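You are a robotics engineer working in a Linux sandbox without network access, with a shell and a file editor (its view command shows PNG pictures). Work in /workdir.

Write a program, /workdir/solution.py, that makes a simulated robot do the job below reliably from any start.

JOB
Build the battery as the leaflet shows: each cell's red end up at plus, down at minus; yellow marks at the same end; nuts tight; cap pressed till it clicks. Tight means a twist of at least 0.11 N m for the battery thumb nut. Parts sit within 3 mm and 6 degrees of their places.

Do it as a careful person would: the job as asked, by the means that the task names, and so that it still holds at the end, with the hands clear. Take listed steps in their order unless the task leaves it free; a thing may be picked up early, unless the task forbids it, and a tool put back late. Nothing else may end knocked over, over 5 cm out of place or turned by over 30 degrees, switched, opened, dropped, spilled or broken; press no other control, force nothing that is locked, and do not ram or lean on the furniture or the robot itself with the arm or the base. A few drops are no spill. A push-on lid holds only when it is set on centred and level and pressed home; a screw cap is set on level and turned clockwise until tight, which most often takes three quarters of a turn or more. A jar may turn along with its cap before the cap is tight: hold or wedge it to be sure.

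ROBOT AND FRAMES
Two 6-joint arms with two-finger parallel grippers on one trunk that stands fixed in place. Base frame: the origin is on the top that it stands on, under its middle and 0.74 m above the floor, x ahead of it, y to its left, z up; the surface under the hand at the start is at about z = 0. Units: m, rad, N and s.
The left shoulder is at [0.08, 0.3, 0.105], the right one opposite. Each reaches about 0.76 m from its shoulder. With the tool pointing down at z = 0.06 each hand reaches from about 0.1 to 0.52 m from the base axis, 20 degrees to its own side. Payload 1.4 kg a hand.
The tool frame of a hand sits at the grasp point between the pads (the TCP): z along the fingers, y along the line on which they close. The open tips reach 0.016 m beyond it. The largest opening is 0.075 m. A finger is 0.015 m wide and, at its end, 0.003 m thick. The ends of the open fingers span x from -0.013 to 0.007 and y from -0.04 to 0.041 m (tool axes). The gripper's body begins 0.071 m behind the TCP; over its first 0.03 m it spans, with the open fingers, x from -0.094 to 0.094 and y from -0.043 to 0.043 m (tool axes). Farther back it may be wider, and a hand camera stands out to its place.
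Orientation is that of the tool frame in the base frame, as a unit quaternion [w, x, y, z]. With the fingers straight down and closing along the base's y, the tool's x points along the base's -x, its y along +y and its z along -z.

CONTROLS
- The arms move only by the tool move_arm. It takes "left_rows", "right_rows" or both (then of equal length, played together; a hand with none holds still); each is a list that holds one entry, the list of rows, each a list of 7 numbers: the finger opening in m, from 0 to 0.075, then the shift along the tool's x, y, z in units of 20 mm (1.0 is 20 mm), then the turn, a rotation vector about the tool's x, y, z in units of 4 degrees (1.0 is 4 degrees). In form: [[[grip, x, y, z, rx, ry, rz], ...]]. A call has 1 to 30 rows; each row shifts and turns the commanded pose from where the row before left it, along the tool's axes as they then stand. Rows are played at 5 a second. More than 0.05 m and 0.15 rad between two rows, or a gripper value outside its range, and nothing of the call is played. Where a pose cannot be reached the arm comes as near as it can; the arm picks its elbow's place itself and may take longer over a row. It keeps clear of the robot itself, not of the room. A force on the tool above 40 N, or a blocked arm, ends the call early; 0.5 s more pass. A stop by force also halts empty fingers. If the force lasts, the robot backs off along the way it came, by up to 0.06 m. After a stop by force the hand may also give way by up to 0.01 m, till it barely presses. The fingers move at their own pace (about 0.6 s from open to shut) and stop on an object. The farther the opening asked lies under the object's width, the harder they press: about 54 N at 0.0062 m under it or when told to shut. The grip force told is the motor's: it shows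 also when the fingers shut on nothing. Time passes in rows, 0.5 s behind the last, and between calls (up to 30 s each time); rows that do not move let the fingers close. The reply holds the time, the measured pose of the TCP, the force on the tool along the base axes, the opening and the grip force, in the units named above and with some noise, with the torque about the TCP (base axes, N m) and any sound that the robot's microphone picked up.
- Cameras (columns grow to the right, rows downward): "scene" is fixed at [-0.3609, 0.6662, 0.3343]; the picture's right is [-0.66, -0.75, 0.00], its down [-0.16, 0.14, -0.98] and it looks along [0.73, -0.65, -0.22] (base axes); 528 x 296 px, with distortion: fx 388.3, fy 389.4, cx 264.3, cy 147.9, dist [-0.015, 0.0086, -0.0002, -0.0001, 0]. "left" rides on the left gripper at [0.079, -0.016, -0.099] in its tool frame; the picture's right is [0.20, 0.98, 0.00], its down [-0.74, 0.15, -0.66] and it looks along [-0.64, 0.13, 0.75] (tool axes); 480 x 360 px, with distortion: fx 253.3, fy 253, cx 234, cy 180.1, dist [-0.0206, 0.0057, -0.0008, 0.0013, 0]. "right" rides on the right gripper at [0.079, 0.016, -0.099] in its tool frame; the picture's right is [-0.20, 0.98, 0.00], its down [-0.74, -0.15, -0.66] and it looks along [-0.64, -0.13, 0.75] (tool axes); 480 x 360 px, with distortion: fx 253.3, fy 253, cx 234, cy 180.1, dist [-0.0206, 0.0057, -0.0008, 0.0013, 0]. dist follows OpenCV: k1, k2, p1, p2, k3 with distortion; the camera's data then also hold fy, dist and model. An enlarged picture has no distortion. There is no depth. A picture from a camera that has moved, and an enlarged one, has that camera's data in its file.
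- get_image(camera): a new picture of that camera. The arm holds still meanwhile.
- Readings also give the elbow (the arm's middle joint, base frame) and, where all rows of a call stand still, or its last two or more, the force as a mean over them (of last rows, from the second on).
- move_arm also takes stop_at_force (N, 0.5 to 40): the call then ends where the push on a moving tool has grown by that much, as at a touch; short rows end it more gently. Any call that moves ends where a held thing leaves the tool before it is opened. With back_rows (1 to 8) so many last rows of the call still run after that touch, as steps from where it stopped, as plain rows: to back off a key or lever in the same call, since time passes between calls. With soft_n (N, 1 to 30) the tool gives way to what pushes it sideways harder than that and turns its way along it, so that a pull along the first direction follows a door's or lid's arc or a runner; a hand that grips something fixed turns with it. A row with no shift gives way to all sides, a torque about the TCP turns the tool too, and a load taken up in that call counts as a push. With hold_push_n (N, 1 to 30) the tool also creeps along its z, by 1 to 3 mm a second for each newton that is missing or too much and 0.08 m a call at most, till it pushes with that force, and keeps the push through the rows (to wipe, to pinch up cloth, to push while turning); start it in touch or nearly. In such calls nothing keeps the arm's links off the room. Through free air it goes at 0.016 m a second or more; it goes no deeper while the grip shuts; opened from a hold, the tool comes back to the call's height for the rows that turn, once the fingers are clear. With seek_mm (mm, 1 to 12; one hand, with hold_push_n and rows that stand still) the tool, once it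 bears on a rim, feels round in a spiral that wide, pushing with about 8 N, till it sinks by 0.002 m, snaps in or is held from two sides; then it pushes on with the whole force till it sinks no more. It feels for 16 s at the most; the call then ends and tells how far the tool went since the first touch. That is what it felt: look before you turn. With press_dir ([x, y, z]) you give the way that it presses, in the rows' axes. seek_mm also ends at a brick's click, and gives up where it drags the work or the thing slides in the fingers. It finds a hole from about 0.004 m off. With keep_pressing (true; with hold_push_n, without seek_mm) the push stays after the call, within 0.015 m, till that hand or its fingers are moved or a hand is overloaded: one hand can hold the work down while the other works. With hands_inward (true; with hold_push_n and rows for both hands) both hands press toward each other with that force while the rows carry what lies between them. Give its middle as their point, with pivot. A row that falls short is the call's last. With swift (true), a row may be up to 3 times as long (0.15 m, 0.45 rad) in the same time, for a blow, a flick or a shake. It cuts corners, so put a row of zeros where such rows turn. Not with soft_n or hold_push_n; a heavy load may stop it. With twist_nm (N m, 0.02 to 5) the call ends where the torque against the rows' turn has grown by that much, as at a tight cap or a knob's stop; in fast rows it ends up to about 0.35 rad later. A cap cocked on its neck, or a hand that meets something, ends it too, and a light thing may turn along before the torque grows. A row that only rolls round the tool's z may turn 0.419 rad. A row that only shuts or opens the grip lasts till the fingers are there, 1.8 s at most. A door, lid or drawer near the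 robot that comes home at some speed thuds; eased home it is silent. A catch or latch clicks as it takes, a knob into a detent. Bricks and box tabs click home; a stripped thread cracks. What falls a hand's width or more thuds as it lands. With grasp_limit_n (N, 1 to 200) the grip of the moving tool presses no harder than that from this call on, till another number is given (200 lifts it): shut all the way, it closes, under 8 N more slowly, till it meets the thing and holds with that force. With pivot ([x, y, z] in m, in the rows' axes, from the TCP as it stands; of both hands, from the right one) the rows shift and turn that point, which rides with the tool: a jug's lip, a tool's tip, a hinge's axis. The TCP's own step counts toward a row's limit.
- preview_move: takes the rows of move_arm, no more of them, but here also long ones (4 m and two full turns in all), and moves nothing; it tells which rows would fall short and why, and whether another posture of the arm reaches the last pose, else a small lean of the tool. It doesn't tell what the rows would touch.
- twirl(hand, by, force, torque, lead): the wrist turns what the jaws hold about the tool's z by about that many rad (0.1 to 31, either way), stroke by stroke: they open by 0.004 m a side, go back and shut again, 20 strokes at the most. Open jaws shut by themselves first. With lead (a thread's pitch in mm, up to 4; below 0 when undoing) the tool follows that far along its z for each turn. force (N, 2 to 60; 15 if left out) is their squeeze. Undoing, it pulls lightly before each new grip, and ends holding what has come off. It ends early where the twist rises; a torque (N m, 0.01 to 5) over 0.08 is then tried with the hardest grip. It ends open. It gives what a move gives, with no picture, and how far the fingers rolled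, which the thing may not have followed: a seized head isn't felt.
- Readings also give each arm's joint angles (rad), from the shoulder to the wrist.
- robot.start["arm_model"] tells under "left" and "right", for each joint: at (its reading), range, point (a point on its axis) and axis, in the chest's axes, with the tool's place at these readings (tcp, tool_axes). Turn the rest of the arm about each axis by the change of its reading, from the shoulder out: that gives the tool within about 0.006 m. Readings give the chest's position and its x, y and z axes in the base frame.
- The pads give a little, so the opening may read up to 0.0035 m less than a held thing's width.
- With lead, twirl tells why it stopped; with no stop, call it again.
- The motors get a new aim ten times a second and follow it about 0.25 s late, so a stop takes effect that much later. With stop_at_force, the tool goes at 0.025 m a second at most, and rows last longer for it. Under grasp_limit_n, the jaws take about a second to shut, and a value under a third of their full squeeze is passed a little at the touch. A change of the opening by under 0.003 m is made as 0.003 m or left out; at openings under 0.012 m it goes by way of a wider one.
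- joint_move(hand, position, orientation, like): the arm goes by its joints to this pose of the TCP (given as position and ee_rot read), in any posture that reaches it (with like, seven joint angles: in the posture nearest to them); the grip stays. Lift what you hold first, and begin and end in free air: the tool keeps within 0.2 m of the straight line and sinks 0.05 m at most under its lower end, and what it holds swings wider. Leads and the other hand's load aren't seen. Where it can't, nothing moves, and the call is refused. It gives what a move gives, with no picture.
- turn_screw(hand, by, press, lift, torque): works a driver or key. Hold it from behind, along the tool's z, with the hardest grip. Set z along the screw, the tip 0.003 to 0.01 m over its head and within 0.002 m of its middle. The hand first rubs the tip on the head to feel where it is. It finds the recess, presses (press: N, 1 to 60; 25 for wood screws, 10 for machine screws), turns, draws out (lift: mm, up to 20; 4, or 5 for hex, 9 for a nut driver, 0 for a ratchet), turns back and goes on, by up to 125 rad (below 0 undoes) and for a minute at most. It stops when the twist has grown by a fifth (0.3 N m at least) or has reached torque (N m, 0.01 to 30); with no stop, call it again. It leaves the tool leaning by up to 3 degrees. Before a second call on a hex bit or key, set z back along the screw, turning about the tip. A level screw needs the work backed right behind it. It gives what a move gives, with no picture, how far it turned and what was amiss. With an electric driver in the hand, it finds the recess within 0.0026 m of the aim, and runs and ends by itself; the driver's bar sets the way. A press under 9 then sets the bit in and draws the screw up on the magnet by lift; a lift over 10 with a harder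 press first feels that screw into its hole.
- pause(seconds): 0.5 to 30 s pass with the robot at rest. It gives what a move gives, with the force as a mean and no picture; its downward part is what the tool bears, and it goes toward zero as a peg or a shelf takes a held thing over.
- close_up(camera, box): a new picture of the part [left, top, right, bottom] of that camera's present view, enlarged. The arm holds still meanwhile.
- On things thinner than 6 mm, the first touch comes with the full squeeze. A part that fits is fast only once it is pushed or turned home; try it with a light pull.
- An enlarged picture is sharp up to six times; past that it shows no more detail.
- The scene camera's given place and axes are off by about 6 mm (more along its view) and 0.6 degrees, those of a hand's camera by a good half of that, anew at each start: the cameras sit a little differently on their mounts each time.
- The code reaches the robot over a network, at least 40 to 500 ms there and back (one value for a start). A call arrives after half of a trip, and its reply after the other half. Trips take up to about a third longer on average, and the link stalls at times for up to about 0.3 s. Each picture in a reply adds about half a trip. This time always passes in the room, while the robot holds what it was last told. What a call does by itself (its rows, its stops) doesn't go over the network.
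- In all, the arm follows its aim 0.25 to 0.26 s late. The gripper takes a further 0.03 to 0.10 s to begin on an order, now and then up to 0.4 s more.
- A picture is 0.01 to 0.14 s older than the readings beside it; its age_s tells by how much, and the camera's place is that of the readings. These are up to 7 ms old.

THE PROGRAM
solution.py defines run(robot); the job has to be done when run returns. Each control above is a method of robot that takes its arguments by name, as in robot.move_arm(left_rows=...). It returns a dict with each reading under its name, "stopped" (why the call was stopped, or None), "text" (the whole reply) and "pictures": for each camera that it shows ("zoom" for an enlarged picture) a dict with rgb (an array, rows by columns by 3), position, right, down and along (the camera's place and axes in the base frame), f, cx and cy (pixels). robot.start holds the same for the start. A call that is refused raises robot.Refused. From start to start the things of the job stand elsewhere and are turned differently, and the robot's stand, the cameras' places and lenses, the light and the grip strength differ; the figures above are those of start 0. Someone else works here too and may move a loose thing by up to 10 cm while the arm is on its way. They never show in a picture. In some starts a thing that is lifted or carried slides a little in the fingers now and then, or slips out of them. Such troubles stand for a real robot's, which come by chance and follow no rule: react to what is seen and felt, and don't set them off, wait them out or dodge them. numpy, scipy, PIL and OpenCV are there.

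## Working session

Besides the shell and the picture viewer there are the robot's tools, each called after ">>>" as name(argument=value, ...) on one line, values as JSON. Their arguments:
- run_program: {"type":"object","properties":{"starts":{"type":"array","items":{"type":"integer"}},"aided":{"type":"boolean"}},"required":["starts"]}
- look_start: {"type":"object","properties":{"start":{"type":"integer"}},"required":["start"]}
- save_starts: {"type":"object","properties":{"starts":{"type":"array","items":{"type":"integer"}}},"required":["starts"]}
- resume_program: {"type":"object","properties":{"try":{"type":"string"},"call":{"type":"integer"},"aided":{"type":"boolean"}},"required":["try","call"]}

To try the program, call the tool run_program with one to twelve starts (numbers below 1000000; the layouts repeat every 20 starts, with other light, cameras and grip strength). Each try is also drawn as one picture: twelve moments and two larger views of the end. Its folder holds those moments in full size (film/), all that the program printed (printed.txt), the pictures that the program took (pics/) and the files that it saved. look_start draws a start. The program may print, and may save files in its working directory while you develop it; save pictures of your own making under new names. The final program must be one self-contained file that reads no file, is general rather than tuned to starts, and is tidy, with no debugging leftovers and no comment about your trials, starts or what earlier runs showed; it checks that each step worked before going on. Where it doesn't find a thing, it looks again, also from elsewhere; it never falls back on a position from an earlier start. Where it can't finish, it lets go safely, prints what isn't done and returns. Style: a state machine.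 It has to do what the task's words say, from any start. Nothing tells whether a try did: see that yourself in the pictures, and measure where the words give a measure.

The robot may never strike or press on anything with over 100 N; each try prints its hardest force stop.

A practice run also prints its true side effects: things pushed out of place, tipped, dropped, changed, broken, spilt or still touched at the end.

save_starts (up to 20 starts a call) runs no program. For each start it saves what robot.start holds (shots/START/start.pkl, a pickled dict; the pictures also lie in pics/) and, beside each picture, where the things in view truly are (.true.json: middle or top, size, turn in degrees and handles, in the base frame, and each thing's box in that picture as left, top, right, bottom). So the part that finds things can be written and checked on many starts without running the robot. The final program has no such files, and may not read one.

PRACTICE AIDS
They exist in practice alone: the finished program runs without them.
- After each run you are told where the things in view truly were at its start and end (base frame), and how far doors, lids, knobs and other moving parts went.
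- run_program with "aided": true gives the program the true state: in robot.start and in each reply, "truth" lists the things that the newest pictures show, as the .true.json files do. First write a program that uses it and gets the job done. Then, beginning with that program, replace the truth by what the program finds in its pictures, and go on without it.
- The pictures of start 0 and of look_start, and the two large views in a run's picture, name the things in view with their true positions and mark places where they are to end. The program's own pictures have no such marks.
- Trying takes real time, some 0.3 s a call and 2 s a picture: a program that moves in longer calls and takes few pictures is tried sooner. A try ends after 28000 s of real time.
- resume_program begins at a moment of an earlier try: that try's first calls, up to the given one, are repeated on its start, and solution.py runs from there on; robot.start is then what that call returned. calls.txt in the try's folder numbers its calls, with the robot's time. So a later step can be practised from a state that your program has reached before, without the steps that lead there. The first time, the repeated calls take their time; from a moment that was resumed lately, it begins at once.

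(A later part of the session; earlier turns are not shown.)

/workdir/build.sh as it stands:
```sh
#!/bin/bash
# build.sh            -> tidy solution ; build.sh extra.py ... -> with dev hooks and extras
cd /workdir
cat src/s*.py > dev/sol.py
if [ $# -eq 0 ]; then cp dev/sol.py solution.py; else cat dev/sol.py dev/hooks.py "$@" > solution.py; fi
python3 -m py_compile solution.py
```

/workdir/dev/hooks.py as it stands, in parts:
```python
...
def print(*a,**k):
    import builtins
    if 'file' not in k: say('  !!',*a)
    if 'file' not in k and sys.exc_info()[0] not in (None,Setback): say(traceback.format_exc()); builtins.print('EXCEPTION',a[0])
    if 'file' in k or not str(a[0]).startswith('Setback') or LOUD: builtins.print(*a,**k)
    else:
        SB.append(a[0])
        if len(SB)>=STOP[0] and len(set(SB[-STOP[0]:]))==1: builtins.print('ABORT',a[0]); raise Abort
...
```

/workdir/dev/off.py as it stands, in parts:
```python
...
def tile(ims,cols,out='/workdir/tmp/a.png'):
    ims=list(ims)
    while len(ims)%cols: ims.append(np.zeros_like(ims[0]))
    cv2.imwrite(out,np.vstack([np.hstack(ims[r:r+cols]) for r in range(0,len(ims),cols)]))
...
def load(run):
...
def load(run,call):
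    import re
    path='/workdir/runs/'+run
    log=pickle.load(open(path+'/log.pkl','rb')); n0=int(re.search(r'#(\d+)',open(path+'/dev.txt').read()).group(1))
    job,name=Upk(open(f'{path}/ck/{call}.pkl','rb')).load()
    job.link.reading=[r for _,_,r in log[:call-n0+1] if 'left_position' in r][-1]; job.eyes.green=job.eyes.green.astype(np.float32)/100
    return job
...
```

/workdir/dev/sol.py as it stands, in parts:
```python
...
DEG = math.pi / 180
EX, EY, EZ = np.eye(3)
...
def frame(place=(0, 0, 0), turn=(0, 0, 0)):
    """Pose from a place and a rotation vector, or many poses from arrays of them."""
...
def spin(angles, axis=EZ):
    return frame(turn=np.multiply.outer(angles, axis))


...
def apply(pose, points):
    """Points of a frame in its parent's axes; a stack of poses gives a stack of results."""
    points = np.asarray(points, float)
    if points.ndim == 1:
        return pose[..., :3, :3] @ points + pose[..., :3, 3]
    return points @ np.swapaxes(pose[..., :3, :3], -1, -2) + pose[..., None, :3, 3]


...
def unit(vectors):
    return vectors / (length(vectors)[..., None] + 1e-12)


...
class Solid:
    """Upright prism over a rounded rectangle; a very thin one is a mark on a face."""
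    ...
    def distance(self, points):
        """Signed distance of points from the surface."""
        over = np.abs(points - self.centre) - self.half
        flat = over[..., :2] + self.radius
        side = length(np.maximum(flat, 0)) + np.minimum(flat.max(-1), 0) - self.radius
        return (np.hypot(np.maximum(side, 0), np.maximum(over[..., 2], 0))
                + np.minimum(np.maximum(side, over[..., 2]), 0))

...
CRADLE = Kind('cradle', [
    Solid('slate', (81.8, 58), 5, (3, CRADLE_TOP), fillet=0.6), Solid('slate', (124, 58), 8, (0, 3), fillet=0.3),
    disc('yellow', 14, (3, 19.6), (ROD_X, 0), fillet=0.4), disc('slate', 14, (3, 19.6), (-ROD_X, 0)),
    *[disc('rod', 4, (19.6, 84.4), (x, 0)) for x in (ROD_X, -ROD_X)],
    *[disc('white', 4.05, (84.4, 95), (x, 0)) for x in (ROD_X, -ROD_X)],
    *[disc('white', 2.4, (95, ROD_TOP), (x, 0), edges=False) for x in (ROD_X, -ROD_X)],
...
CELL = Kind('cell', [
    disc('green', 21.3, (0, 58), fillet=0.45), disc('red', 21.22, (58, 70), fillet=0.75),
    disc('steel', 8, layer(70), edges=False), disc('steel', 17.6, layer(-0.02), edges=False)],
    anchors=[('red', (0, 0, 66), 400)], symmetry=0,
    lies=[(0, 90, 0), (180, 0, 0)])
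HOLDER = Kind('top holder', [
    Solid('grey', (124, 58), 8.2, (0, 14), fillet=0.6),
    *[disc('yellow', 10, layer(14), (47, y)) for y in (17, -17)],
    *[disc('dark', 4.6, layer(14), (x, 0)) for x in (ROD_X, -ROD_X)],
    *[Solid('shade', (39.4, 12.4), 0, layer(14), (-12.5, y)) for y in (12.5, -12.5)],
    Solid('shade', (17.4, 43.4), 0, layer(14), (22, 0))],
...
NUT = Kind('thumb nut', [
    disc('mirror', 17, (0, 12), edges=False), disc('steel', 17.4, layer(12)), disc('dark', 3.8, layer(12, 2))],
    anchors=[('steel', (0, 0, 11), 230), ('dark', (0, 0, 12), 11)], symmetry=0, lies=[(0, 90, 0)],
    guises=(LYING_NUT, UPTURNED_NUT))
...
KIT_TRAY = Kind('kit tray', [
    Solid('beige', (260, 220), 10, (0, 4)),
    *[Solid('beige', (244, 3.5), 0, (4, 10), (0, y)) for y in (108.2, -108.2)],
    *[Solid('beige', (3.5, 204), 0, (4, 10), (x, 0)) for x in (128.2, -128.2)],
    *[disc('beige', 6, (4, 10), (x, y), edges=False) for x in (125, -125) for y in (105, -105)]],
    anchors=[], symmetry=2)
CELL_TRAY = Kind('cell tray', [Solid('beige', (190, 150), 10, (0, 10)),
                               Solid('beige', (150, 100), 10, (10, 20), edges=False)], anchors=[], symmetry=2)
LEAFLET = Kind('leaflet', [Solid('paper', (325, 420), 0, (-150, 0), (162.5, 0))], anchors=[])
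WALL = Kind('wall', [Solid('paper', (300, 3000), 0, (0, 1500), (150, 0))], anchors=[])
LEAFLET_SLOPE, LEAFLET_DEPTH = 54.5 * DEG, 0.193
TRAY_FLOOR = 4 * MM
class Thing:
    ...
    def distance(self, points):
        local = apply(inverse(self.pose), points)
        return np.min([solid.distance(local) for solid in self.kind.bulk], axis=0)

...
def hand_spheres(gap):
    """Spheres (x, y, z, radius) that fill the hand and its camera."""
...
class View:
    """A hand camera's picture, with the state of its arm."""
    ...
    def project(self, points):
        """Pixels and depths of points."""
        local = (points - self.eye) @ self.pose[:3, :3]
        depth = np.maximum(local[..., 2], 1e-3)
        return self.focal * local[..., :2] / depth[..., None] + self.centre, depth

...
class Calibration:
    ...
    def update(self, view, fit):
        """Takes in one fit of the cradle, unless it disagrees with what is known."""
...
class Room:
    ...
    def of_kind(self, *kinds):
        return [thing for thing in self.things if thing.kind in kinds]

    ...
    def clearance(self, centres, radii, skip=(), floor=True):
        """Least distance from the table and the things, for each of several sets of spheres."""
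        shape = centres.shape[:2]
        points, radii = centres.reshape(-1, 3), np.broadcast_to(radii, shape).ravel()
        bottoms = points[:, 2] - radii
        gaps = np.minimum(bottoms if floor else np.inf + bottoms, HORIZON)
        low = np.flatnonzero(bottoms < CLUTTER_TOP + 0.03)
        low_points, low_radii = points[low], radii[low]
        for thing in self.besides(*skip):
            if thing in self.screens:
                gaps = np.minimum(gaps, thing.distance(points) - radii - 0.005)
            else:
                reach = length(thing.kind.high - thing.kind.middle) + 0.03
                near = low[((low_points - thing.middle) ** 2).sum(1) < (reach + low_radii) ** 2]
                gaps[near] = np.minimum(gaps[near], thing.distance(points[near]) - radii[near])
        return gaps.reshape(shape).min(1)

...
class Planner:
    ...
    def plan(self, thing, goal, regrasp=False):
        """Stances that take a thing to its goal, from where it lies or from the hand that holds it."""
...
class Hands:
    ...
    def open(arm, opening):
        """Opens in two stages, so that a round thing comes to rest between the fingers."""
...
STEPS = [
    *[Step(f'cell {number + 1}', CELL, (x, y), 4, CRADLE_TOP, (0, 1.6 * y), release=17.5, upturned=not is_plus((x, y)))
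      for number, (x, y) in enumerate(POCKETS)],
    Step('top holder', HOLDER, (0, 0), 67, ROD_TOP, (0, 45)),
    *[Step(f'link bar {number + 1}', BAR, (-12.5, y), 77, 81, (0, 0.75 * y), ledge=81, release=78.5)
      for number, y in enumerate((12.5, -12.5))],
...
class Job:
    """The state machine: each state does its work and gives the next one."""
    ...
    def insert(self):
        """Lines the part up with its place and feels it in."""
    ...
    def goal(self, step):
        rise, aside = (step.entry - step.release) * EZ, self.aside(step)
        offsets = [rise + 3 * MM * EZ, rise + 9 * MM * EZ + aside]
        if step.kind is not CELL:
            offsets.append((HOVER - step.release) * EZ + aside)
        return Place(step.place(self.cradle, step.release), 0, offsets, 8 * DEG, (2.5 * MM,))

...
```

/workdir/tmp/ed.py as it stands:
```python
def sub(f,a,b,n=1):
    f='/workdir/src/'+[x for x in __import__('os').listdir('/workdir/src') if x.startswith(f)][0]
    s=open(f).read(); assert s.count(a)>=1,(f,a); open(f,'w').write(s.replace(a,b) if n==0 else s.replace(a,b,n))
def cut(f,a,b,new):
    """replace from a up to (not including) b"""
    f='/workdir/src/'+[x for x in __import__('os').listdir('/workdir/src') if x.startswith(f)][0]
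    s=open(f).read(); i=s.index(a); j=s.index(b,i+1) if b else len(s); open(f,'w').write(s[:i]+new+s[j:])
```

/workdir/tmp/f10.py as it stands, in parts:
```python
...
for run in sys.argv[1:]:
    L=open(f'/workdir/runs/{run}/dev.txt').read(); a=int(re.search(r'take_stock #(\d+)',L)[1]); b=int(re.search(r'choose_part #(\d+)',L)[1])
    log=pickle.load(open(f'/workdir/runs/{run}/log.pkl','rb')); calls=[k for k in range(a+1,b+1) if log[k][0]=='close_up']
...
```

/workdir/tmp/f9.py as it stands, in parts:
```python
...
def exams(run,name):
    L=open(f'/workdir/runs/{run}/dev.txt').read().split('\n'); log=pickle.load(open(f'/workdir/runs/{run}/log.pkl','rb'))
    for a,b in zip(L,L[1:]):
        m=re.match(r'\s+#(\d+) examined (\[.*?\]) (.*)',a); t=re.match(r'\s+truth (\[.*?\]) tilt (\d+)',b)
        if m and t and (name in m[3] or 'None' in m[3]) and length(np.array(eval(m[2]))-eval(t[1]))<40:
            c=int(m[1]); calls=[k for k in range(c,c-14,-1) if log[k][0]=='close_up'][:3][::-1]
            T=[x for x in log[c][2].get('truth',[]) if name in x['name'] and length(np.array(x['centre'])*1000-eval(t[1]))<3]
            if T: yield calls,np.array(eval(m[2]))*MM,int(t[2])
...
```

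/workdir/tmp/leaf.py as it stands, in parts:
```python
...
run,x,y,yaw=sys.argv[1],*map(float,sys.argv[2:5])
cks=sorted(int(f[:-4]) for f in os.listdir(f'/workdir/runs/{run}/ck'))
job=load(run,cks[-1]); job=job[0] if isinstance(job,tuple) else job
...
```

```bash
cd /workdir && cat src/s7_hands.py
```

```text
# ---------------------------------------------------------------------------------------------
# Taking things, setting them down and turning them

class Stroke:
    """A turn of the hand, under a push that keeps the work from turning along.

    It goes by legs of so many rows, each row by the pace, and ends where it meets the twist.
    The fingers take the nut higher than is usual by the rise.
    """

    def __init__(self, angle, pace=0.141, leg=30, push=0, twist=5, rise=0.0):
        self.angle, self.pace, self.leg, self.push, self.twist, self.rise = angle, pace, leg, push, twist, rise


WIND_BACK = Stroke(-4.2)
START = Stroke(4.2, twist=0.18)
RUN = Stroke(4.2, leg=5, push=20, twist=0.15)
BED = Stroke(2.2, 0.05, leg=7, push=30, twist=0.33, rise=-2 * MM)
CREEP = Stroke(1.4, 0.014, leg=12, push=25, twist=0.3, rise=3 * MM)
IDLE_TWIST = 0.1
TURNED_ALONG = 6 * DEG
ROCKING_PUSH = 6
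SLACK_GRIP, FULL_GRIP = 3, 200


class Hands:
    def __init__(self, room, eyes):
        self.room, self.eyes = room, eyes

    def go(self, arm, tool):
        (joints,), (room,), _ = arm.solve(tool)
        if room < 0:
            raise Setback(f'the {arm.side} arm cannot reach far enough')
        self.room.give_way_to(arm)
        self.room.travel(arm, joints)

    def grip(self, arm, thing, width, opening):
        arm.set_grip(0)
        if not width - 4.5 * MM < arm.gap < width + 2 * MM:
            self.let_go(arm, max(opening, arm.gap + 6 * MM))
            raise Setback(f'the fingers missed the {thing.kind.name}')

    def seize(self, thing, stance):
        """Looks at a thing from just above, and grips it."""
        arm, planned = stance.arm, thing.pose
        arm.set_grip(stance.opening)
        self.go(arm, backed_off(stance.tool))
        self.eyes.track(arm, thing)
        tool = thing.kind.alike(thing.pose, planned) @ inverse(planned) @ stance.tool
        if np.any(np.abs(change(stance.tool, tool)) > spread(8, 8)):
            raise Setback(f'the {thing.kind.name} lies otherwise than was thought')
        arm.settle(backed_off(tool, 0.014), 2 * MM, 2)
        arm.glide(backed_off(tool, 0.007))
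        arm.steer(tool, 2.5 * MM, tool[:3, 2])
        thing.doubtful = True
        self.grip(arm, thing, stance.width, stance.opening)
        thing.doubtful = False
        arm.hold = arm.first_hold = inverse(arm.pose) @ thing.pose

    def lift(self, thing, stance):
        """Lifts a gripped thing and measures how it is held; gives False, and lets go, if its tray comes along."""
        arm, start = stance.arm, stance.arm.pose
        if self.room.rim_beside(thing) is not None:
            foot = thing.middle * (1, 1, 0) + 0.012 * EZ
            before = self.eyes.shoot(arm, around(foot, 0.04))
            arm.glide(shifted(start, 0.018 * EZ), 0.007)
            if self.eyes.ground_follows(before, thing, foot):
                arm.sink(arm.pose[2, 3] - start[2, 3], 4)
                self.let_go(arm, stance.opening)
                return False
        arm.held, arm.width = thing, stance.width
        arm.glide(shifted(start, (LIFT + 2 * MM) * EZ), 0.007)
        self.check_hold(arm)
        return True

    def rock(self, arm, cell, side):
        """Leans a gripped cell over on its edge, which raises its foot, and rights it at that height."""
        leans = leaning(cell, side, 13)
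        joints = arm.solve(leans @ arm.pose)[0]
        arm.shift_push(joints[0], 0, ROCKING_PUSH)
        arm.move(arm.rows_through(arm.pushing(joints, ROCKING_PUSH)))
        arm.shift_push(joints[-1], ROCKING_PUSH, 0)
        foot = apply(arm.pose @ arm.hold @ inverse(cell.pose), cell.middle * (1, 1, 0) + TRAY_FLOOR * EZ)
        righting = frame(foot + 3 * MM * EZ) @ frame(turn=-turn_of(leans)) @ frame(-foot)
        arm.move(arm.rows_through([arm.read_pose, *arm.solve(righting @ arm.pose)[2]]))
        cell.pose = arm.pose @ arm.hold

    def nudge(self, thing, stance):
        """Pushes a thing along with shut fingers."""
        arm, push = stance.arm, stance.place.offsets[-1]
        arm.set_grip(0)
        self.go(arm, shifted(stance.tool, LIFT * EZ))
        arm.settle(shifted(stance.tool, 0.02 * EZ), 2 * MM)
        arm.glide(shifted(stance.tool, 0.008 * EZ))
        arm.steer(stance.tool, 2.5 * MM)
        if arm.pose[2, 3] - stance.tool[2, 3] < 4 * MM:
            arm.glide(shifted(stance.tool, push), 4 * MM)
            thing.pose = shifted(thing.pose, push - 7 * MM * unit(push))
            arm.glide(shifted(stance.tool, push - 6 * MM * unit(push) + 3 * MM * EZ))

    def feel_hold(self, arm):
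        """Makes sure that a thing is still held; if it has slipped out, it is to be searched for."""
        thing = arm.held
        arm.play(arm.still(3))
        if arm.gap < 3 * MM:
            arm.held = None
            self.room.things.remove(thing)
            raise Setback(f'the {thing.kind.name} has slipped out of the fingers')

    def check_hold(self, arm):
        self.feel_hold(arm)
        self.eyes.measure_hold(arm)

    @staticmethod
    def check_stance(stance, tool):
        """A stance was found to be free for a certain hold; if that has changed by much, a new plan is needed."""
        if np.any(length(change(stance.tool, tool).reshape(2, 3)) > (0.015, 15 * DEG)):
            raise Setback(f'the {stance.arm.held.kind.name} has slid in the fingers')

    @staticmethod
    def open(arm, opening):
        """Opens in two stages, so that a round thing comes to rest between the fingers."""
        arm.ease()
        if arm.held and opening > arm.gap + 8 * MM:
            arm.set_grip(arm.gap + 4 * MM)
            arm.play(arm.still(3))
        arm.held = None
        arm.set_grip(opening)
        arm.play(arm.still(3))

    @staticmethod
    def back_off(arm, distance):
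        arm.settle(arm.reachable(backed_off(arm.pose, distance)), 5 * MM, 2)

    def let_go(self, arm, opening, distance=BACK_OFF):
        self.open(arm, opening)
        self.back_off(arm, distance)

    def clear(self, arm):
        """Lifts a hand straight out of the work, with what it carries but nothing else."""
        if arm.grip == 0 and not arm.held:
            arm.set_grip(arm.gap + 0.008)
        if arm.held:
            self.feel_hold(arm)
        lowest = self.room.arm_clearance(arm, arm.joints)[1][0]
        if lowest < CLUTTER_TOP:
            arm.rise(CLUTTER_TOP + 0.01 - lowest)

    def set_down(self, stance):
        arm, thing = stance.arm, stance.arm.held
        self.go(arm, shifted(stance.tool, LIFT * EZ))
        self.check_hold(arm)
        place = thing.kind.alike(stance.place.pose, thing.pose)
        tool = place @ inverse(arm.hold)
        self.check_stance(stance, tool)
        arm.settle(shifted(tool, 0.012 * EZ), 2 * MM, 2)
        arm.glide(shifted(tool, 0.005 * EZ))
        arm.sink(arm.pose[2, 3] - tool[2, 3], 4.5, beyond=10 * MM)
        place[:2, 3] += arm.pose[:2, 3] - tool[:2, 3]
        self.let_go(arm, stance.opening)
        thing.pose = place

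    def lower(self, arm):
        """Sets what a hand may still hold straight down on the table."""
        if arm.held:
            arm.sink(apply(arm.held.pose, arm.held.kind.hull)[:, 2].min(), 4.5, beyond=4 * MM)
            self.let_go(arm, FULL_GAP)

    def slide_down(self, arm, joints, push):
        """Pushes with a slack grip, so that the fingers slide down a nut and their tips bear on what is under it."""
        try:
            arm.set_grip(0, grasp_limit_n=SLACK_GRIP)
            arm.shift_push(joints, 0, push)
        finally:
            push_lost = arm.set_grip(0, grasp_limit_n=FULL_GRIP)
        if push_lost:
            arm.shift_push(joints, 0, push)

    def turn(self, arm, axis, stroke, build, most=np.inf):
        """Turns the hand clockwise round an upright axis, as far as it can go in a stroke.

        Gives the angle turned, and whether it met the twist or the build turned along.
        """
        start, stood = arm.pose, build[0].pose
        angle = min(stroke.angle, most)
        angles = np.linspace(0, angle, 1 + math.ceil(abs(angle) / stroke.pace))
        joints, room, _ = arm.solve(turned_about(axis, angles) @ start)
        free = (room > JOINT_MARGIN) & (self.room.arm_clearance(arm, joints, build)[0] > 0.004).all(1)
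        count = np.argmin(np.r_[free[1:], False])
        if not count and stroke is not WIND_BACK:
            raise Setback(f'the {arm.side} arm has no room to turn')
        commands = arm.pushing(joints, stroke.push)
        if stroke is BED:
            self.slide_down(arm, joints[0], stroke.push)
        else:
            arm.shift_push(joints[0], 0, stroke.push)
        done, stopped, resisted = 0, None, False
        while done < count and not resisted:
            first, done = done, min(done + stroke.leg, count)
            stopped = arm.play(arm.rows_through(commands[first:done + 1]), twist_nm=stroke.twist)
            resisted = bool(stopped) or arm.twist > stroke.twist + IDLE_TWIST
            if stroke in (BED, CREEP) or stroke is RUN and resisted:
                seen = self.eyes.follow_build(arm, build, axis, angles[done - first])
                resisted |= not seen or heading(inverse(build[0].pose) @ stood) > TURNED_ALONG
        if not stopped:
            arm.shift_push(joints[done], stroke.push, 0)
        arm.ease()
        if stopped and 'torque grew' not in stopped:
            raise Setback(f'the {arm.side} arm was {stopped}')
        half = angles[done] / 2
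        return half - heading(spin(half) @ arm.pose @ inverse(start)), resisted
```

```bash
cd /workdir && cat > tmp/leaf2.py <<'EOF'
import sys; sys.path.insert(0,'/workdir/dev')
from off import *
import os
run='071_start168'; x,y,yaw=0.535,0.137,-90
job=load(run,482)
stand=frame((x,y,0),(0,0,(yaw+90)*DEG)); true=Thing(LEAFLET, stand @ frame(-LEAFLET_DEPTH / 2 * EX, -LEAFLET_SLOPE * EY))
log=pickle.load(open(f'/workdir/runs/{run}/log.pkl','rb'))
ims=[]
for i,(n,k,r) in enumerate(log[:130]):
    if 'left_position' in r: job.link.reading=r
    if n=='close_up' and k['box'][2]-k['box'][0]>470:
        arm=job.arms[k['camera']=='right']; v=View(arm,r['pictures']['zoom']); v.raw=r['pictures']['zoom']['rgb']
        t=np.linspace(0,1,30)[:,None]; c=np.array([(0,-.21,0),(0,.21,0),(.325,.21,0),(.325,-.21,0),(0,-.21,0)])
        P=apply(true.pose,np.vstack([a+t*(b-a) for a,b in zip(c,c[1:])])); px,d=v.project(P)
        ok=(d>0.02)&np.all((px>0)&(px<v.size),1)
        im=np.ascontiguousarray(v.raw[...,::-1])
        for u in px[ok]: cv2.circle(im,tuple(np.round(u).astype(int)),2,(255,0,255),-1)
        ims.append((ok[30:60].sum()+ok[90:].sum(),i,im))
ims.sort(key=lambda a:-a[0]); print([(a,b) for a,b,_ in ims])
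tile([cv2.resize(m,(600,450)) for _,_,m in ims[:4]],2)
job.link.reading=log[490][2]; arm=job.arms[0]; hs=hand_spheres(arm.gap); p=apply(arm.pose,hs[:,:3]); d=true.distance(p)-hs[:,3]; print(hs[d.argmin()],p[d.argmin()],d.min(),arm.pose)
EOF
python3 tmp/leaf2.py
```

```text
[(np.int64(60), 2), (np.int64(60), 4), (np.int64(60), 13), (np.int64(60), 41), (np.int64(60), 50), (np.int64(60), 70), (np.int64(60), 76), (np.int64(54), 35), (np.int64(53), 6), (np.int64(48), 44), (np.int64(44), 19), (np.int64(34), 73), (np.int64(30), 9), (np.int64(30), 11), (np.int64(30), 22), (np.int64(30), 25), (np.int64(30), 32), (np.int64(30), 60), (np.int64(30), 66), (np.int64(28), 38), (np.int64(23), 56), (np.int64(23), 63), (np.int64(22), 53), (np.int64(20), 29), (np.int64(19), 47)]
[-0.096 -0.038 -0.066  0.011] [0.4755 0.1723 0.0835] 0.007342373598198403 [[-0.829  -0.556  -0.0602  0.3708]
 [-0.2054  0.4029 -0.8919  0.1091]
 [ 0.5202 -0.727  -0.4482  0.0762]
 [ 0.      0.      0.      1.    ]]
```

View /workdir/tmp/a.png

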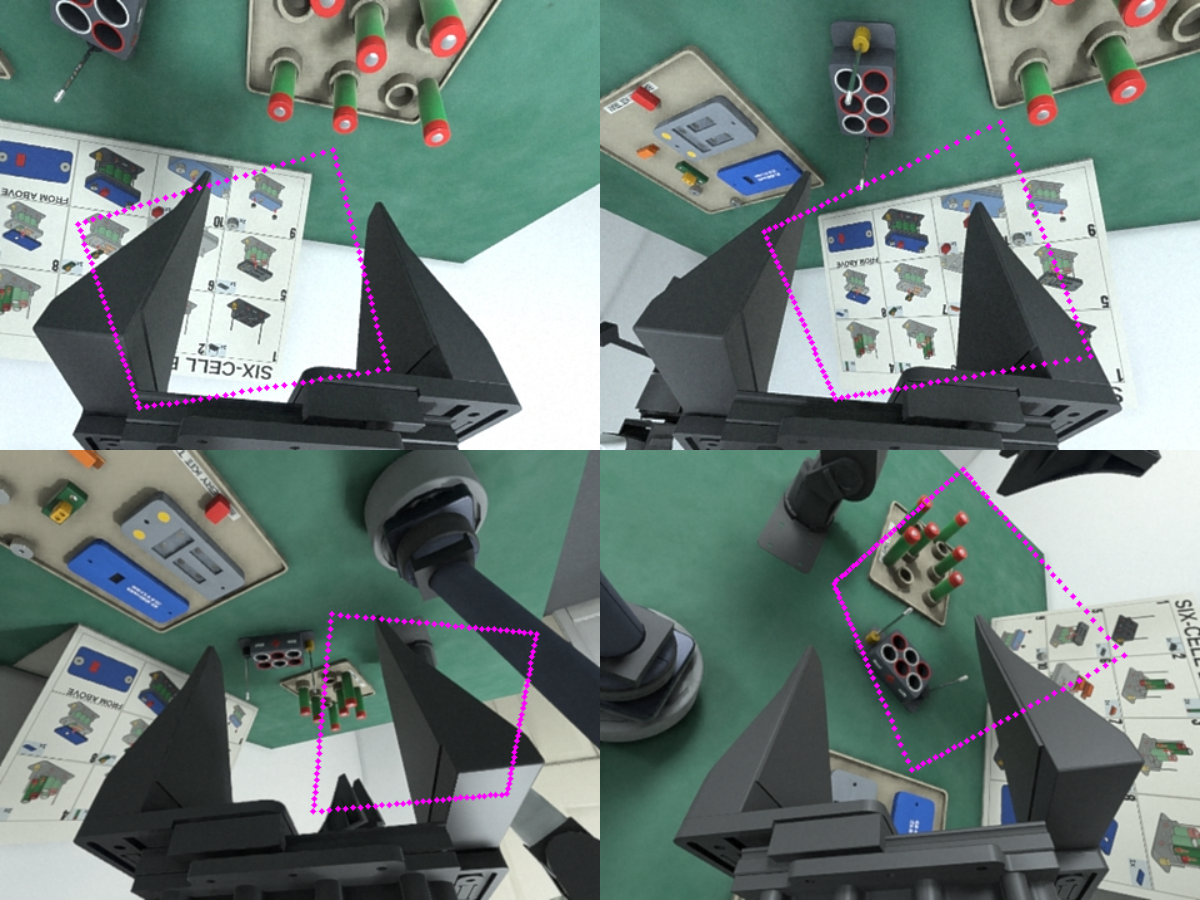

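```bash
cd /workdir && sed -i "s/    if 'left_position' in r: job.link.reading=r$/    if 'left_position' in r: job.link.reading=r; [a.note_reading() for a in job.arms]/; s/^job.link.reading=log\[490\]\[2\]; /job.link.reading=log[490][2]; job.arms[0].note_reading(); /" tmp/leaf2.py && python3 tmp/leaf2.py
```

```text
[(np.int64(60), 4), (np.int64(60), 11), (np.int64(60), 25), (np.int64(60), 38), (np.int64(60), 53), (np.int64(57), 76), (np.int64(47), 13), (np.int64(46), 44), (np.int64(43), 41), (np.int64(42), 60), (np.int64(31), 29), (np.int64(30), 2), (np.int64(30), 6), (np.int64(30), 9), (np.int64(30), 32), (np.int64(30), 50), (np.int64(29), 66), (np.int64(28), 56), (np.int64(26), 22), (np.int64(20), 35), (np.int64(18), 70), (np.int64(18), 73), (np.int64(16), 63), (np.int64(11), 19), (np.int64(6), 47)]
[-0.096 -0.038 -0.066  0.011] [0.4369 0.1716 0.0263] 0.00559355214004854 [[-0.1296 -0.9819 -0.1384  0.378 ]
 [-0.4823  0.1844 -0.8564  0.0758]
 [ 0.8664 -0.0442 -0.4975  0.0749]
 [ 0.      0.      0.      1.    ]]
```

View /workdir/tmp/a.png

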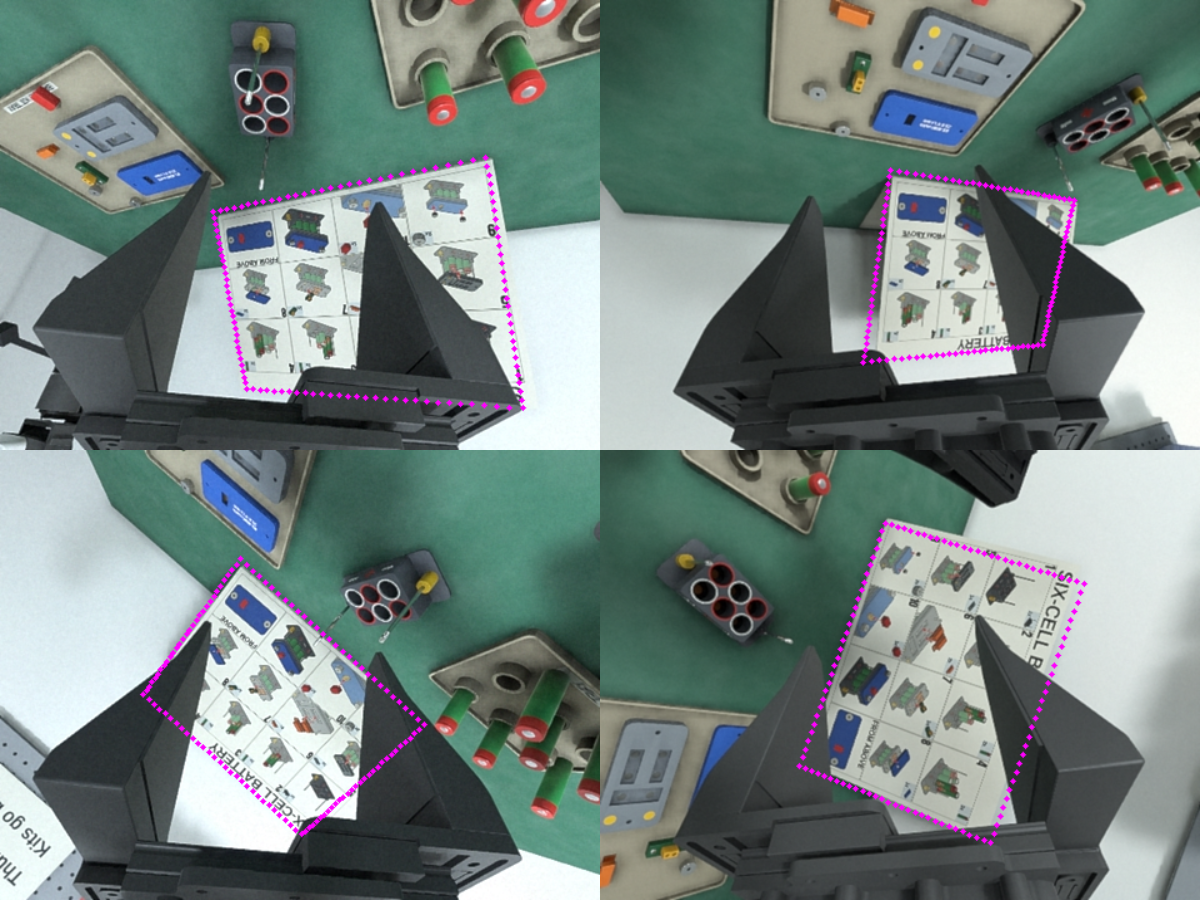

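```bash
cd /workdir && python3 - <<'EOF'
s=open('tmp/leaf2.py').read()
s=s.replace("        ims.append(","""        for sl,col in ((62,(0,255,255)),(70,(255,128,0))):
            pose=stand @ frame(-LEAFLET_DEPTH / 2 * EX, -sl*DEG * EY); L=.265/math.sin(sl*DEG); c2=c*(L/.325,1,1)
            px,d=v.project(apply(pose,np.vstack([a+t*(b-a) for a,b in zip(c2,c2[1:])])))
            for u in px[(d>0.02)&np.all((px>0)&(px<v.size),1)]: cv2.circle(im,tuple(np.round(u).astype(int)),1,col,-1)
        ims.append(""").replace("astype(int)),2,(255,0,255)","astype(int)),1,(255,0,255)").replace("(600,450)","(720,540)")
open('tmp/leaf2.py','w').write(s)
EOF
python3 tmp/leaf2.py >/dev/null
```

```text
(no output)
```

View /workdir/tmp/a.png

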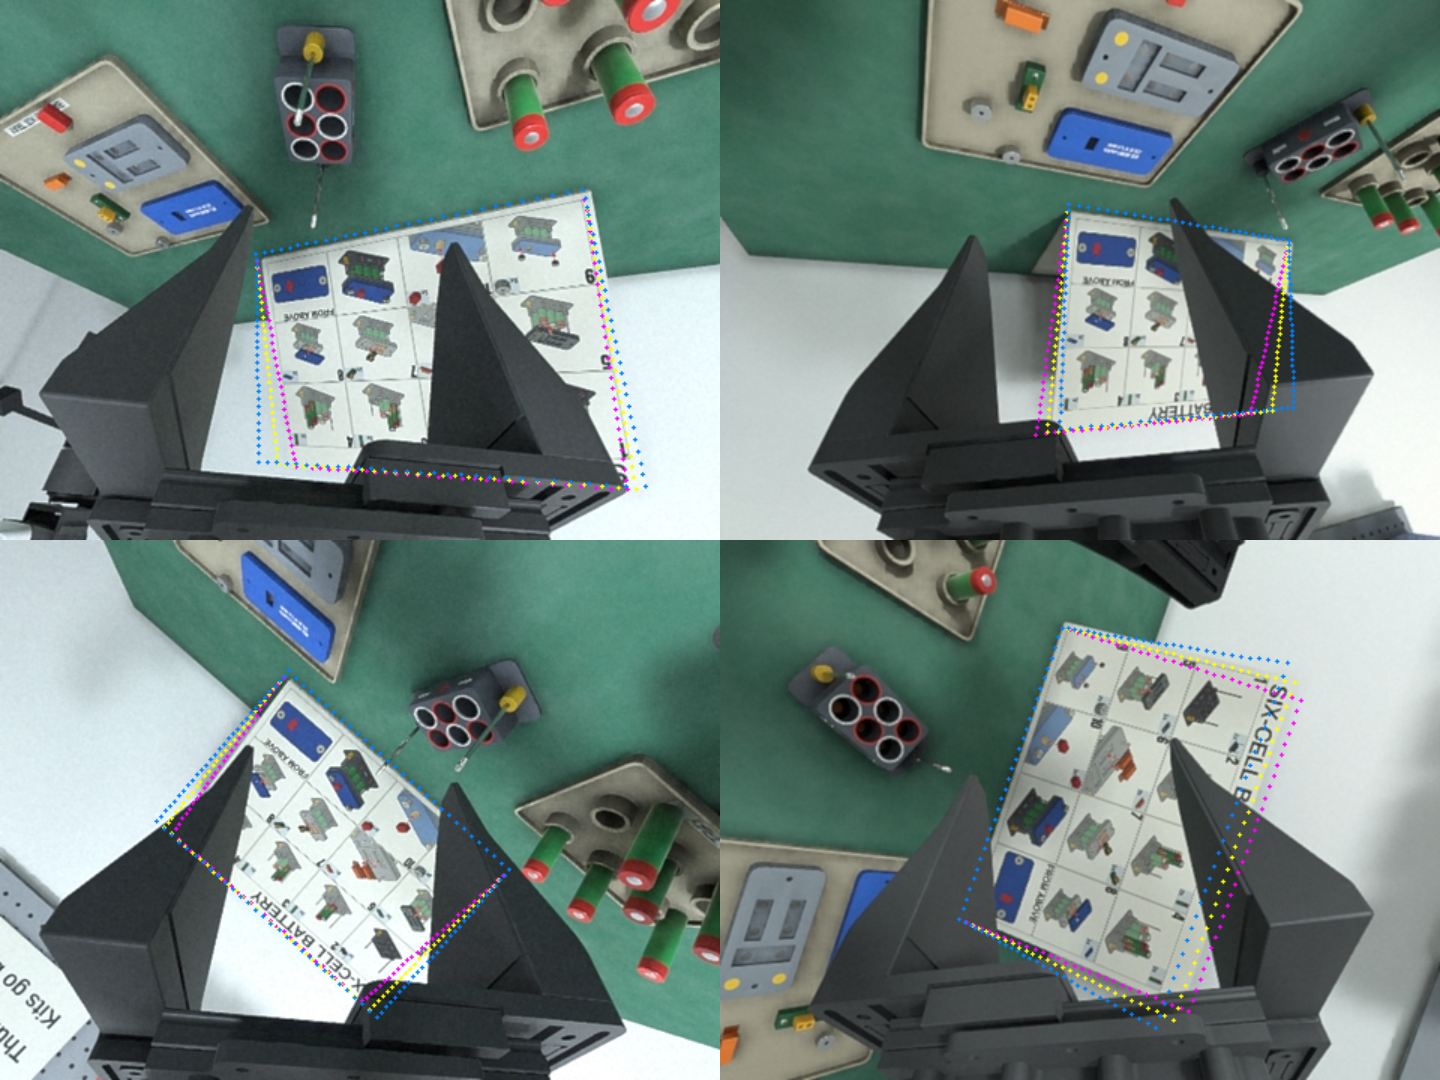

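```bash
cd /workdir && cat > tmp/leaf3.py <<'EOF'
import sys; sys.path.insert(0,'/workdir/dev')
from off import *
import os,re
for run in sorted(os.listdir('/workdir/runs')):
    if run[:3] not in ('065','066','067','068','071') or not os.path.isdir(f'/workdir/runs/{run}/ck'): continue
    m=re.findall(r'choose_part #(\d+)',open(f'/workdir/runs/{run}/dev.txt').read())
    if len(m)<5: continue
    try: job=load(run,int(m[1]))
    except Exception as e: print(run,'fail',repr(e)[:60]); continue
    L=job.room.screens[0]; ex=L.pose[:3,0]*(1,1,0); ex=unit(ex); ey=L.pose[:3,1]
    out=[]
    for t in job.room.things:
        if t.kind in (KIT_TRAY,CELL_TRAY): continue
        h=apply(t.pose,t.kind.hull)-L.pose[:3,3]; d=np.hypot(np.maximum(-h@ex,0),np.maximum(np.abs(h@ey)-.21,0)).min()
        out.append((round(d*1000),t.kind.name))
    print(run,int(run.split('start')[1])%20,m[1],sorted(out)[:3])
EOF
python3 tmp/leaf3.py
```

```text
065_start1 1 130 [(50, 'cover'), (56, 'cradle'), (100, 'cell')]
065_start13 13 130 [(50, 'cradle'), (58, 'cover'), (91, 'cell')]
065_start5 5 140 [(49, 'cover'), (96, 'cradle'), (128, 'cell')]
065_start9 9 279 [(79, 'cradle'), (93, 'cover'), (143, 'cell')]
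066_start11 11 143 [(73, 'cover'), (115, 'cell'), (145, 'cell')]
066_start2 2 137 [(95, 'cover'), (122, 'cell'), (123, 'cell')]
066_start3 3 135 [(87, 'thumb nut'), (99, 'cover'), (127, 'cradle')]
066_start7 7 142 [(83, 'cell'), (87, 'cell'), (91, 'cell')]
067_start141 1 114 [(44, 'cover'), (56, 'cradle'), (107, 'cell')]
067_start142 2 124 [(93, 'cover'), (131, 'cell'), (131, 'cell')]
067_start144 4 109 [(63, 'cover'), (78, 'cell'), (86, 'cell')]
067_start145 5 177 [(49, 'cover'), (96, 'cradle'), (129, 'cell')]
067_start147 7 118 [(83, 'cell'), (84, 'cell'), (88, 'cell')]
067_start148 8 99 [(100, 'cover'), (127, 'cradle'), (128, 'thumb nut')]
067_start156 16 152 [(43, 'thumb nut'), (80, 'cover'), (89, 'cell')]
068_start160 0 128 [(69, 'cell'), (86, 'cover'), (99, 'cradle')]
068_start163 3 115 [(86, 'thumb nut'), (102, 'cover'), (129, 'cradle')]
068_start166 6 114 [(51, 'cover'), (55, 'thumb nut'), (93, 'cell')]
068_start169 9 241 [(95, 'cover'), (110, 'cradle'), (124, 'cell')]
068_start170 10 235 [(100, 'cradle'), (106, 'cover'), (118, 'cell')]
068_start171 11 114 [(72, 'cover'), (116, 'cell'), (117, 'thumb nut')]
068_start172 12 125 [(49, 'thumb nut'), (57, 'cradle'), (72, 'cover')]
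071_start168 8 116 [(103, 'cover'), (128, 'cradle'), (130, 'thumb nut')]
071_start173 13 142 [(56, 'cradle'), (57, 'cover'), (99, 'cell')]
071_start174 14 121 [(41, 'thumb nut'), (68, 'cover'), (103, 'cell')]
071_start175 15 101 [(88, 'cover'), (97, 'cradle'), (107, 'link bar')]
071_start177 17 112 [(101, 'cover'), (118, 'cell'), (138, 'cell')]
071_start178 18 134 [(82, 'cover'), (111, 'thumb nut'), (127, 'cradle')]
071_start179 19 149 [(87, 'cradle'), (90, 'cover'), (105, 'dust cap')]
```

```bash
cd /workdir && cat > tmp/e1.py <<'EOF'
from ed import *
sub('s2',"[Solid('paper', (325, 420), 0, (-150, 0), (162.5, 0))]","[Solid('paper', (300, 420), 0, (-150, 0), (150, 0))]")
sub('s2',"54.5 * DEG, 0.193","65 * DEG, 0.193")
sub('s5',"thing.distance(points) - radii - 0.005)","thing.distance(points) - radii - 0.008)")
EOF
(cd tmp && python3 e1.py) && cp dev/sol.py tmp/sol_071.py && ./build.sh /dev/null && cat > tmp/leaf4.py <<'EOF'
import sys; sys.path.insert(0,'/workdir/dev')
from off import *
import os,re
for run in sys.argv[1:]:
    m=re.findall(r'choose_part #(\d+)',open(f'/workdir/runs/{run}/dev.txt').read())
    old=load(run,int(m[1]))
    job=Job.__new__(Job); job.__dict__.update(old.__dict__); job.cradle=old.room.of_kind(CRADLE)[0]
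    L=job.room.screens[0]; ex=unit(L.pose[:3,0]*(1,1,0)); ey=L.pose[:3,1]
    L.pose=frame(L.pose[:3,3])@spin(math.atan2(ex[1],ex[0]))@frame(turn=-LEAFLET_SLOPE*EY)
    res=[]
    for t in list(job.room.things):
        if t.kind in (KIT_TRAY,CELL_TRAY,CRADLE): continue
        h=apply(t.pose,t.kind.hull)-L.pose[:3,3]; d=np.hypot(np.maximum(-h@ex,0),np.maximum(np.abs(h@ey)-.21,0)).min()
        if d<.075 or t.kind in (NUT,HOLDER) or t is job.room.of_kind(CELL)[0]:
            for st in [s for s in STEPS if s.kind is t.kind][-2:]:
                job.planner.recent=[]; w=job.planner.plan(t,job.goal(st)); res.append('%s%d:%s'%(t.kind.name.split()[-1],d*1000,w and len(w)//2))
    print(run,*res,flush=True)
EOF
(python3 tmp/leaf4.py 067_start141 067_start144 067_start145 067_start156 068_start160 068_start166 > tmp/o1.txt 2>&1 & python3 tmp/leaf4.py 068_start172 071_start173 071_start174 071_start178 071_start179 068_start171 > tmp/o2.txt 2>&1; wait); cat tmp/o1.txt tmp/o2.txt
```

```text
067_start141 holder134:1 cover43:2 nut110:2 nut110:2 cell108:3 cell108:1 nut173:2 nut173:2
067_start144 cover63:2 nut241:1 nut241:2 cell78:3 cell78:1 holder161:1 nut213:1 nut213:2
067_start145 holder139:1 cover48:2 nut147:2 nut147:2 cell140:3 cell140:1 nut226:2 nut226:2
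067_start156 cell93:3 cell93:1 holder169:2 nut108:2 nut108:2 nut43:2 nut43:2
068_start160 holder175:1 nut133:2 nut133:2 nut108:2 nut108:2 cell217:3 cell217:1 cell69:3 cell69:1
068_start166 holder141:1 cover50:1 nut55:2 nut55:2 cell93:3 cell93:1 nut104:2 nut104:2
068_start172 holder162:2 cover72:2 nut134:2 nut134:2 cell220:3 cell220:1 nut49:2 nut49:2
071_start173 holder147:2 cover56:2 nut110:2 nut110:2 cell98:3 cell98:1 nut168:2 nut168:2
071_start174 holder158:2 cover68:2 nut127:2 nut127:2 nut40:2 nut40:2 cell156:3 cell156:1
071_start178 cell241:3 cell241:1 holder172:1 nut155:1 nut155:1 nut110:2 nut110:2
071_start179 cell248:3 cell248:1 nut131:2 nut131:2 nut221:1 nut221:1 holder198:1
068_start171 cell115:3 cell115:1 holder162:2 cover71:2 nut116:2 nut116:2 nut157:2 nut157:2
```

```bash
cd /workdir && grep -B22 -A3 'cell 3 did not go in' runs/071_start173/dev.txt | cut -c1-170 | head -70; echo ======; grep -B8 -A6 'no free way' runs/071_start174/dev.txt | cut -c1-170; echo =====; grep -B12 -A22 'thumb nut has slid' runs/071_start175/dev.txt | cut -c1-170
```

```text
   #384 move_arm {} {'stopped': 'stopped in row 5 (left hand): the held thing left the tool; the commanded pose is now the measured one', 'stopped in row 5 (left hand)': 
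  !! Setback: the left arm was stopped in row 5 (left hand): the held thing left the tool; the commanded pose is now the measured one.
recover #384 t522 r319 
  !! Setback: the cell has slipped out of the fingers.
recover #385 t524 r319 
choose_part #387 t526 r319 cell 3
   #394 examined [308.0, 100.0, 38.0] cell 0.73 at [256.0, 124.0, 34.0] lean 179
   stock cradle(330,98,48)0.77 tray(298,-179,5)0.00 tray(282,297,10)0.00 holder(265,-129,12)0.70 cover(355,-128,10)0.83 block(262,-232,14)0.79 bar(260,-269,9)0.91 nut(362
take #394 t534 r328 
   plan cell l1(26,12) l0(31,8)
   #397 refit cell 0.99 n134 [0.5, -0.2, -0.0] [0.0, 0.4, 0.1] 
   #408 hold cell 1.00 n102 [0.8, -1.1, 0.3] [-0.6, 0.1, -0.0] 
carry #408 t554 r334 
   plan cell l1(31,8)
   #411 hold cell 1.00 n84 [0.8, -1.2, 0.4] [-0.7, -0.1, -0.0] 
   #412 refit cradle 0.82 n423 [1.2, 0.8, -0.4] [-0.0, 0.1, 0.2] 
insert #413 t559 r338 
   #418 refit cradle 0.88 n406 [-0.6, -0.7, -0.2] [-0.0, 0.0, -0.2] 
   spiral True 1 [-0.9, -0.4, -2.3, 0.4]
   spiral True 1 [-0.5, 0.0, -2.8, -0.8]
   spiral True 1 [-0.4, -0.2, -1.5, -0.9]
   sink left 4.0 F -0.7
  !! Setback: the cell 3 did not go in.
recover #432 t579 r347 
carry #434 t584 r350 
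   plan cell l1(31,8)
   #437 hold cell 1.00 n87 [0.8, -1.2, 0.4] [-0.5, -0.1, -0.0] 
   #438 refit cradle 0.82 n412 [-0.1, -0.5, -0.5] [-0.0, 0.1, -0.0] 
insert #439 t588 r353 
   #445 refit cradle 0.86 n384 [0.1, 0.2, 0.1] [-0.1, 0.0, 0.1] 
   spiral True 1 [-0.6, 0.2, -1.7, 0.5]
   spiral True 1 [-0.2, 0.4, -2.5, -0.5]
   spiral True 1 [-0.4, -0.2, -1.7, -0.7]
   sink left 7.8 F 1.4
  !! Setback: the cell 3 did not go in.
recover #456 t607 r362 
carry #458 t611 r364 
   plan cell l1(31,8)
======
   #256 refit cell 0.97 n58 [-0.1, -0.3, -0.2] [0.8, -0.4, -0.0] 
choose_part #256 t433 r221 cell 3
take #256 t433 r221 
   plan cell l45(24,29) l45(29,62) l30(29,62) l60(34,16) l0(34,16) l0(27,11)
   #259 refit cell 1.00 n94 [-0.3, 2.4, 0.0] [0.3, 0.3, 0.1] 
   #268 hold cell 0.84 n64 [0.6, 1.1, 0.2] [0.6, 0.3, 0.6] 
carry #268 t457 r243 
   plan cell l45(29,62) l30(29,62) l60(34,16) l0(34,16) l0(27,11)
  !! Setback: there is no free way for the left arm.
recover #268 t457 r249 
carry #270 t466 r252 
   plan cell l45(29,62) l30(29,62) l60(34,16) l0(34,16) l0(27,11)
   #273 hold cell 0.84 n49 [-4.9, 1.3, 7.0] [-0.4, 0.3, -0.2] slid
   sink left 1.6 F 2.0
take #283 t488 r262 
=====
release #896 t1455 r683 
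check #900 t1462 r686 
   #901 refit cradle 0.94 n267 [-0.8, 0.1, -0.5] [0.1, -0.1, -0.0] 
   #902 refit cover 0.91 n151 [0.2, -0.1, -0.0] [0.4, 0.2, -0.0] 
choose_part #902 t1462 r687 thumb nut 1
take #902 t1462 r687 
   plan thumb nut r0(41,-23) r0(20,11) l0(20,11) l0(27,17)
   #906 refit nut 0.98 n61 [-0.1, 0.8, -0.0] [0.1, 0.3, -0.1] 
   #916 hold nut 0.84 n44 [-0.2, 0.3, -0.0] [-0.2, 0.3, -0.0] 
carry #916 t1487 r698 
   plan thumb nut r0(20,11) l0(20,11) l0(27,17)
   #919 hold nut 0.91 n11 [2.7, -0.0, 1.4] [0.1, -17.7, 0.2] slid
  !! Setback: the thumb nut has slid in the fingers.
recover #919 t1497 r702 
carry #921 t1503 r705 
   #924 hold nut 0.90 n10 [-0.0, -0.1, -0.0] [0.0, -0.1, 0.0] 
   sink left -1.7 F 2.9
  !! Setback: no way was found to bring the thumb nut to its place.
recover #936 t1529 r716 
choose_part #937 t1533 r716 thumb nut 1
take #937 t1533 r716 
   plan thumb nut r30(34,-27) r30(20,11) l0(20,11) l0(27,17)
   #940 refit nut 0.98 n61 [1.2, 1.8, 0.1] [-0.2, -0.0, 0.0] 
   #950 hold nut 0.98 n46 [-0.7, -0.2, -0.3] [-0.3, 0.5, 0.2] 
carry #950 t1556 r728 
   plan thumb nut r30(20,11) l0(20,11) l0(27,17)
   #953 hold nut 0.96 n46 [-0.7, -0.2, -0.3] [-0.2, 0.5, 0.1] 
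   sink left -0.9 F 3.6
take #965 t1582 r740 
   plan thumb nut l0(20,11) l0(27,17)
   #969 refit nut 0.79 n58 [-0.6, -1.2, -0.0] [0.0, -0.0, 0.0] 
   #978 hold nut 0.54 n46 [0.3, 0.4, 0.1] [0.1, -0.1, -0.0] 
carry #978 t1606 r748 
   plan thumb nut l0(27,17)
   #981 hold nut 0.50 n46 [0.2, 0.4, 0.1] [-0.3, 0.1, -0.0] 
```

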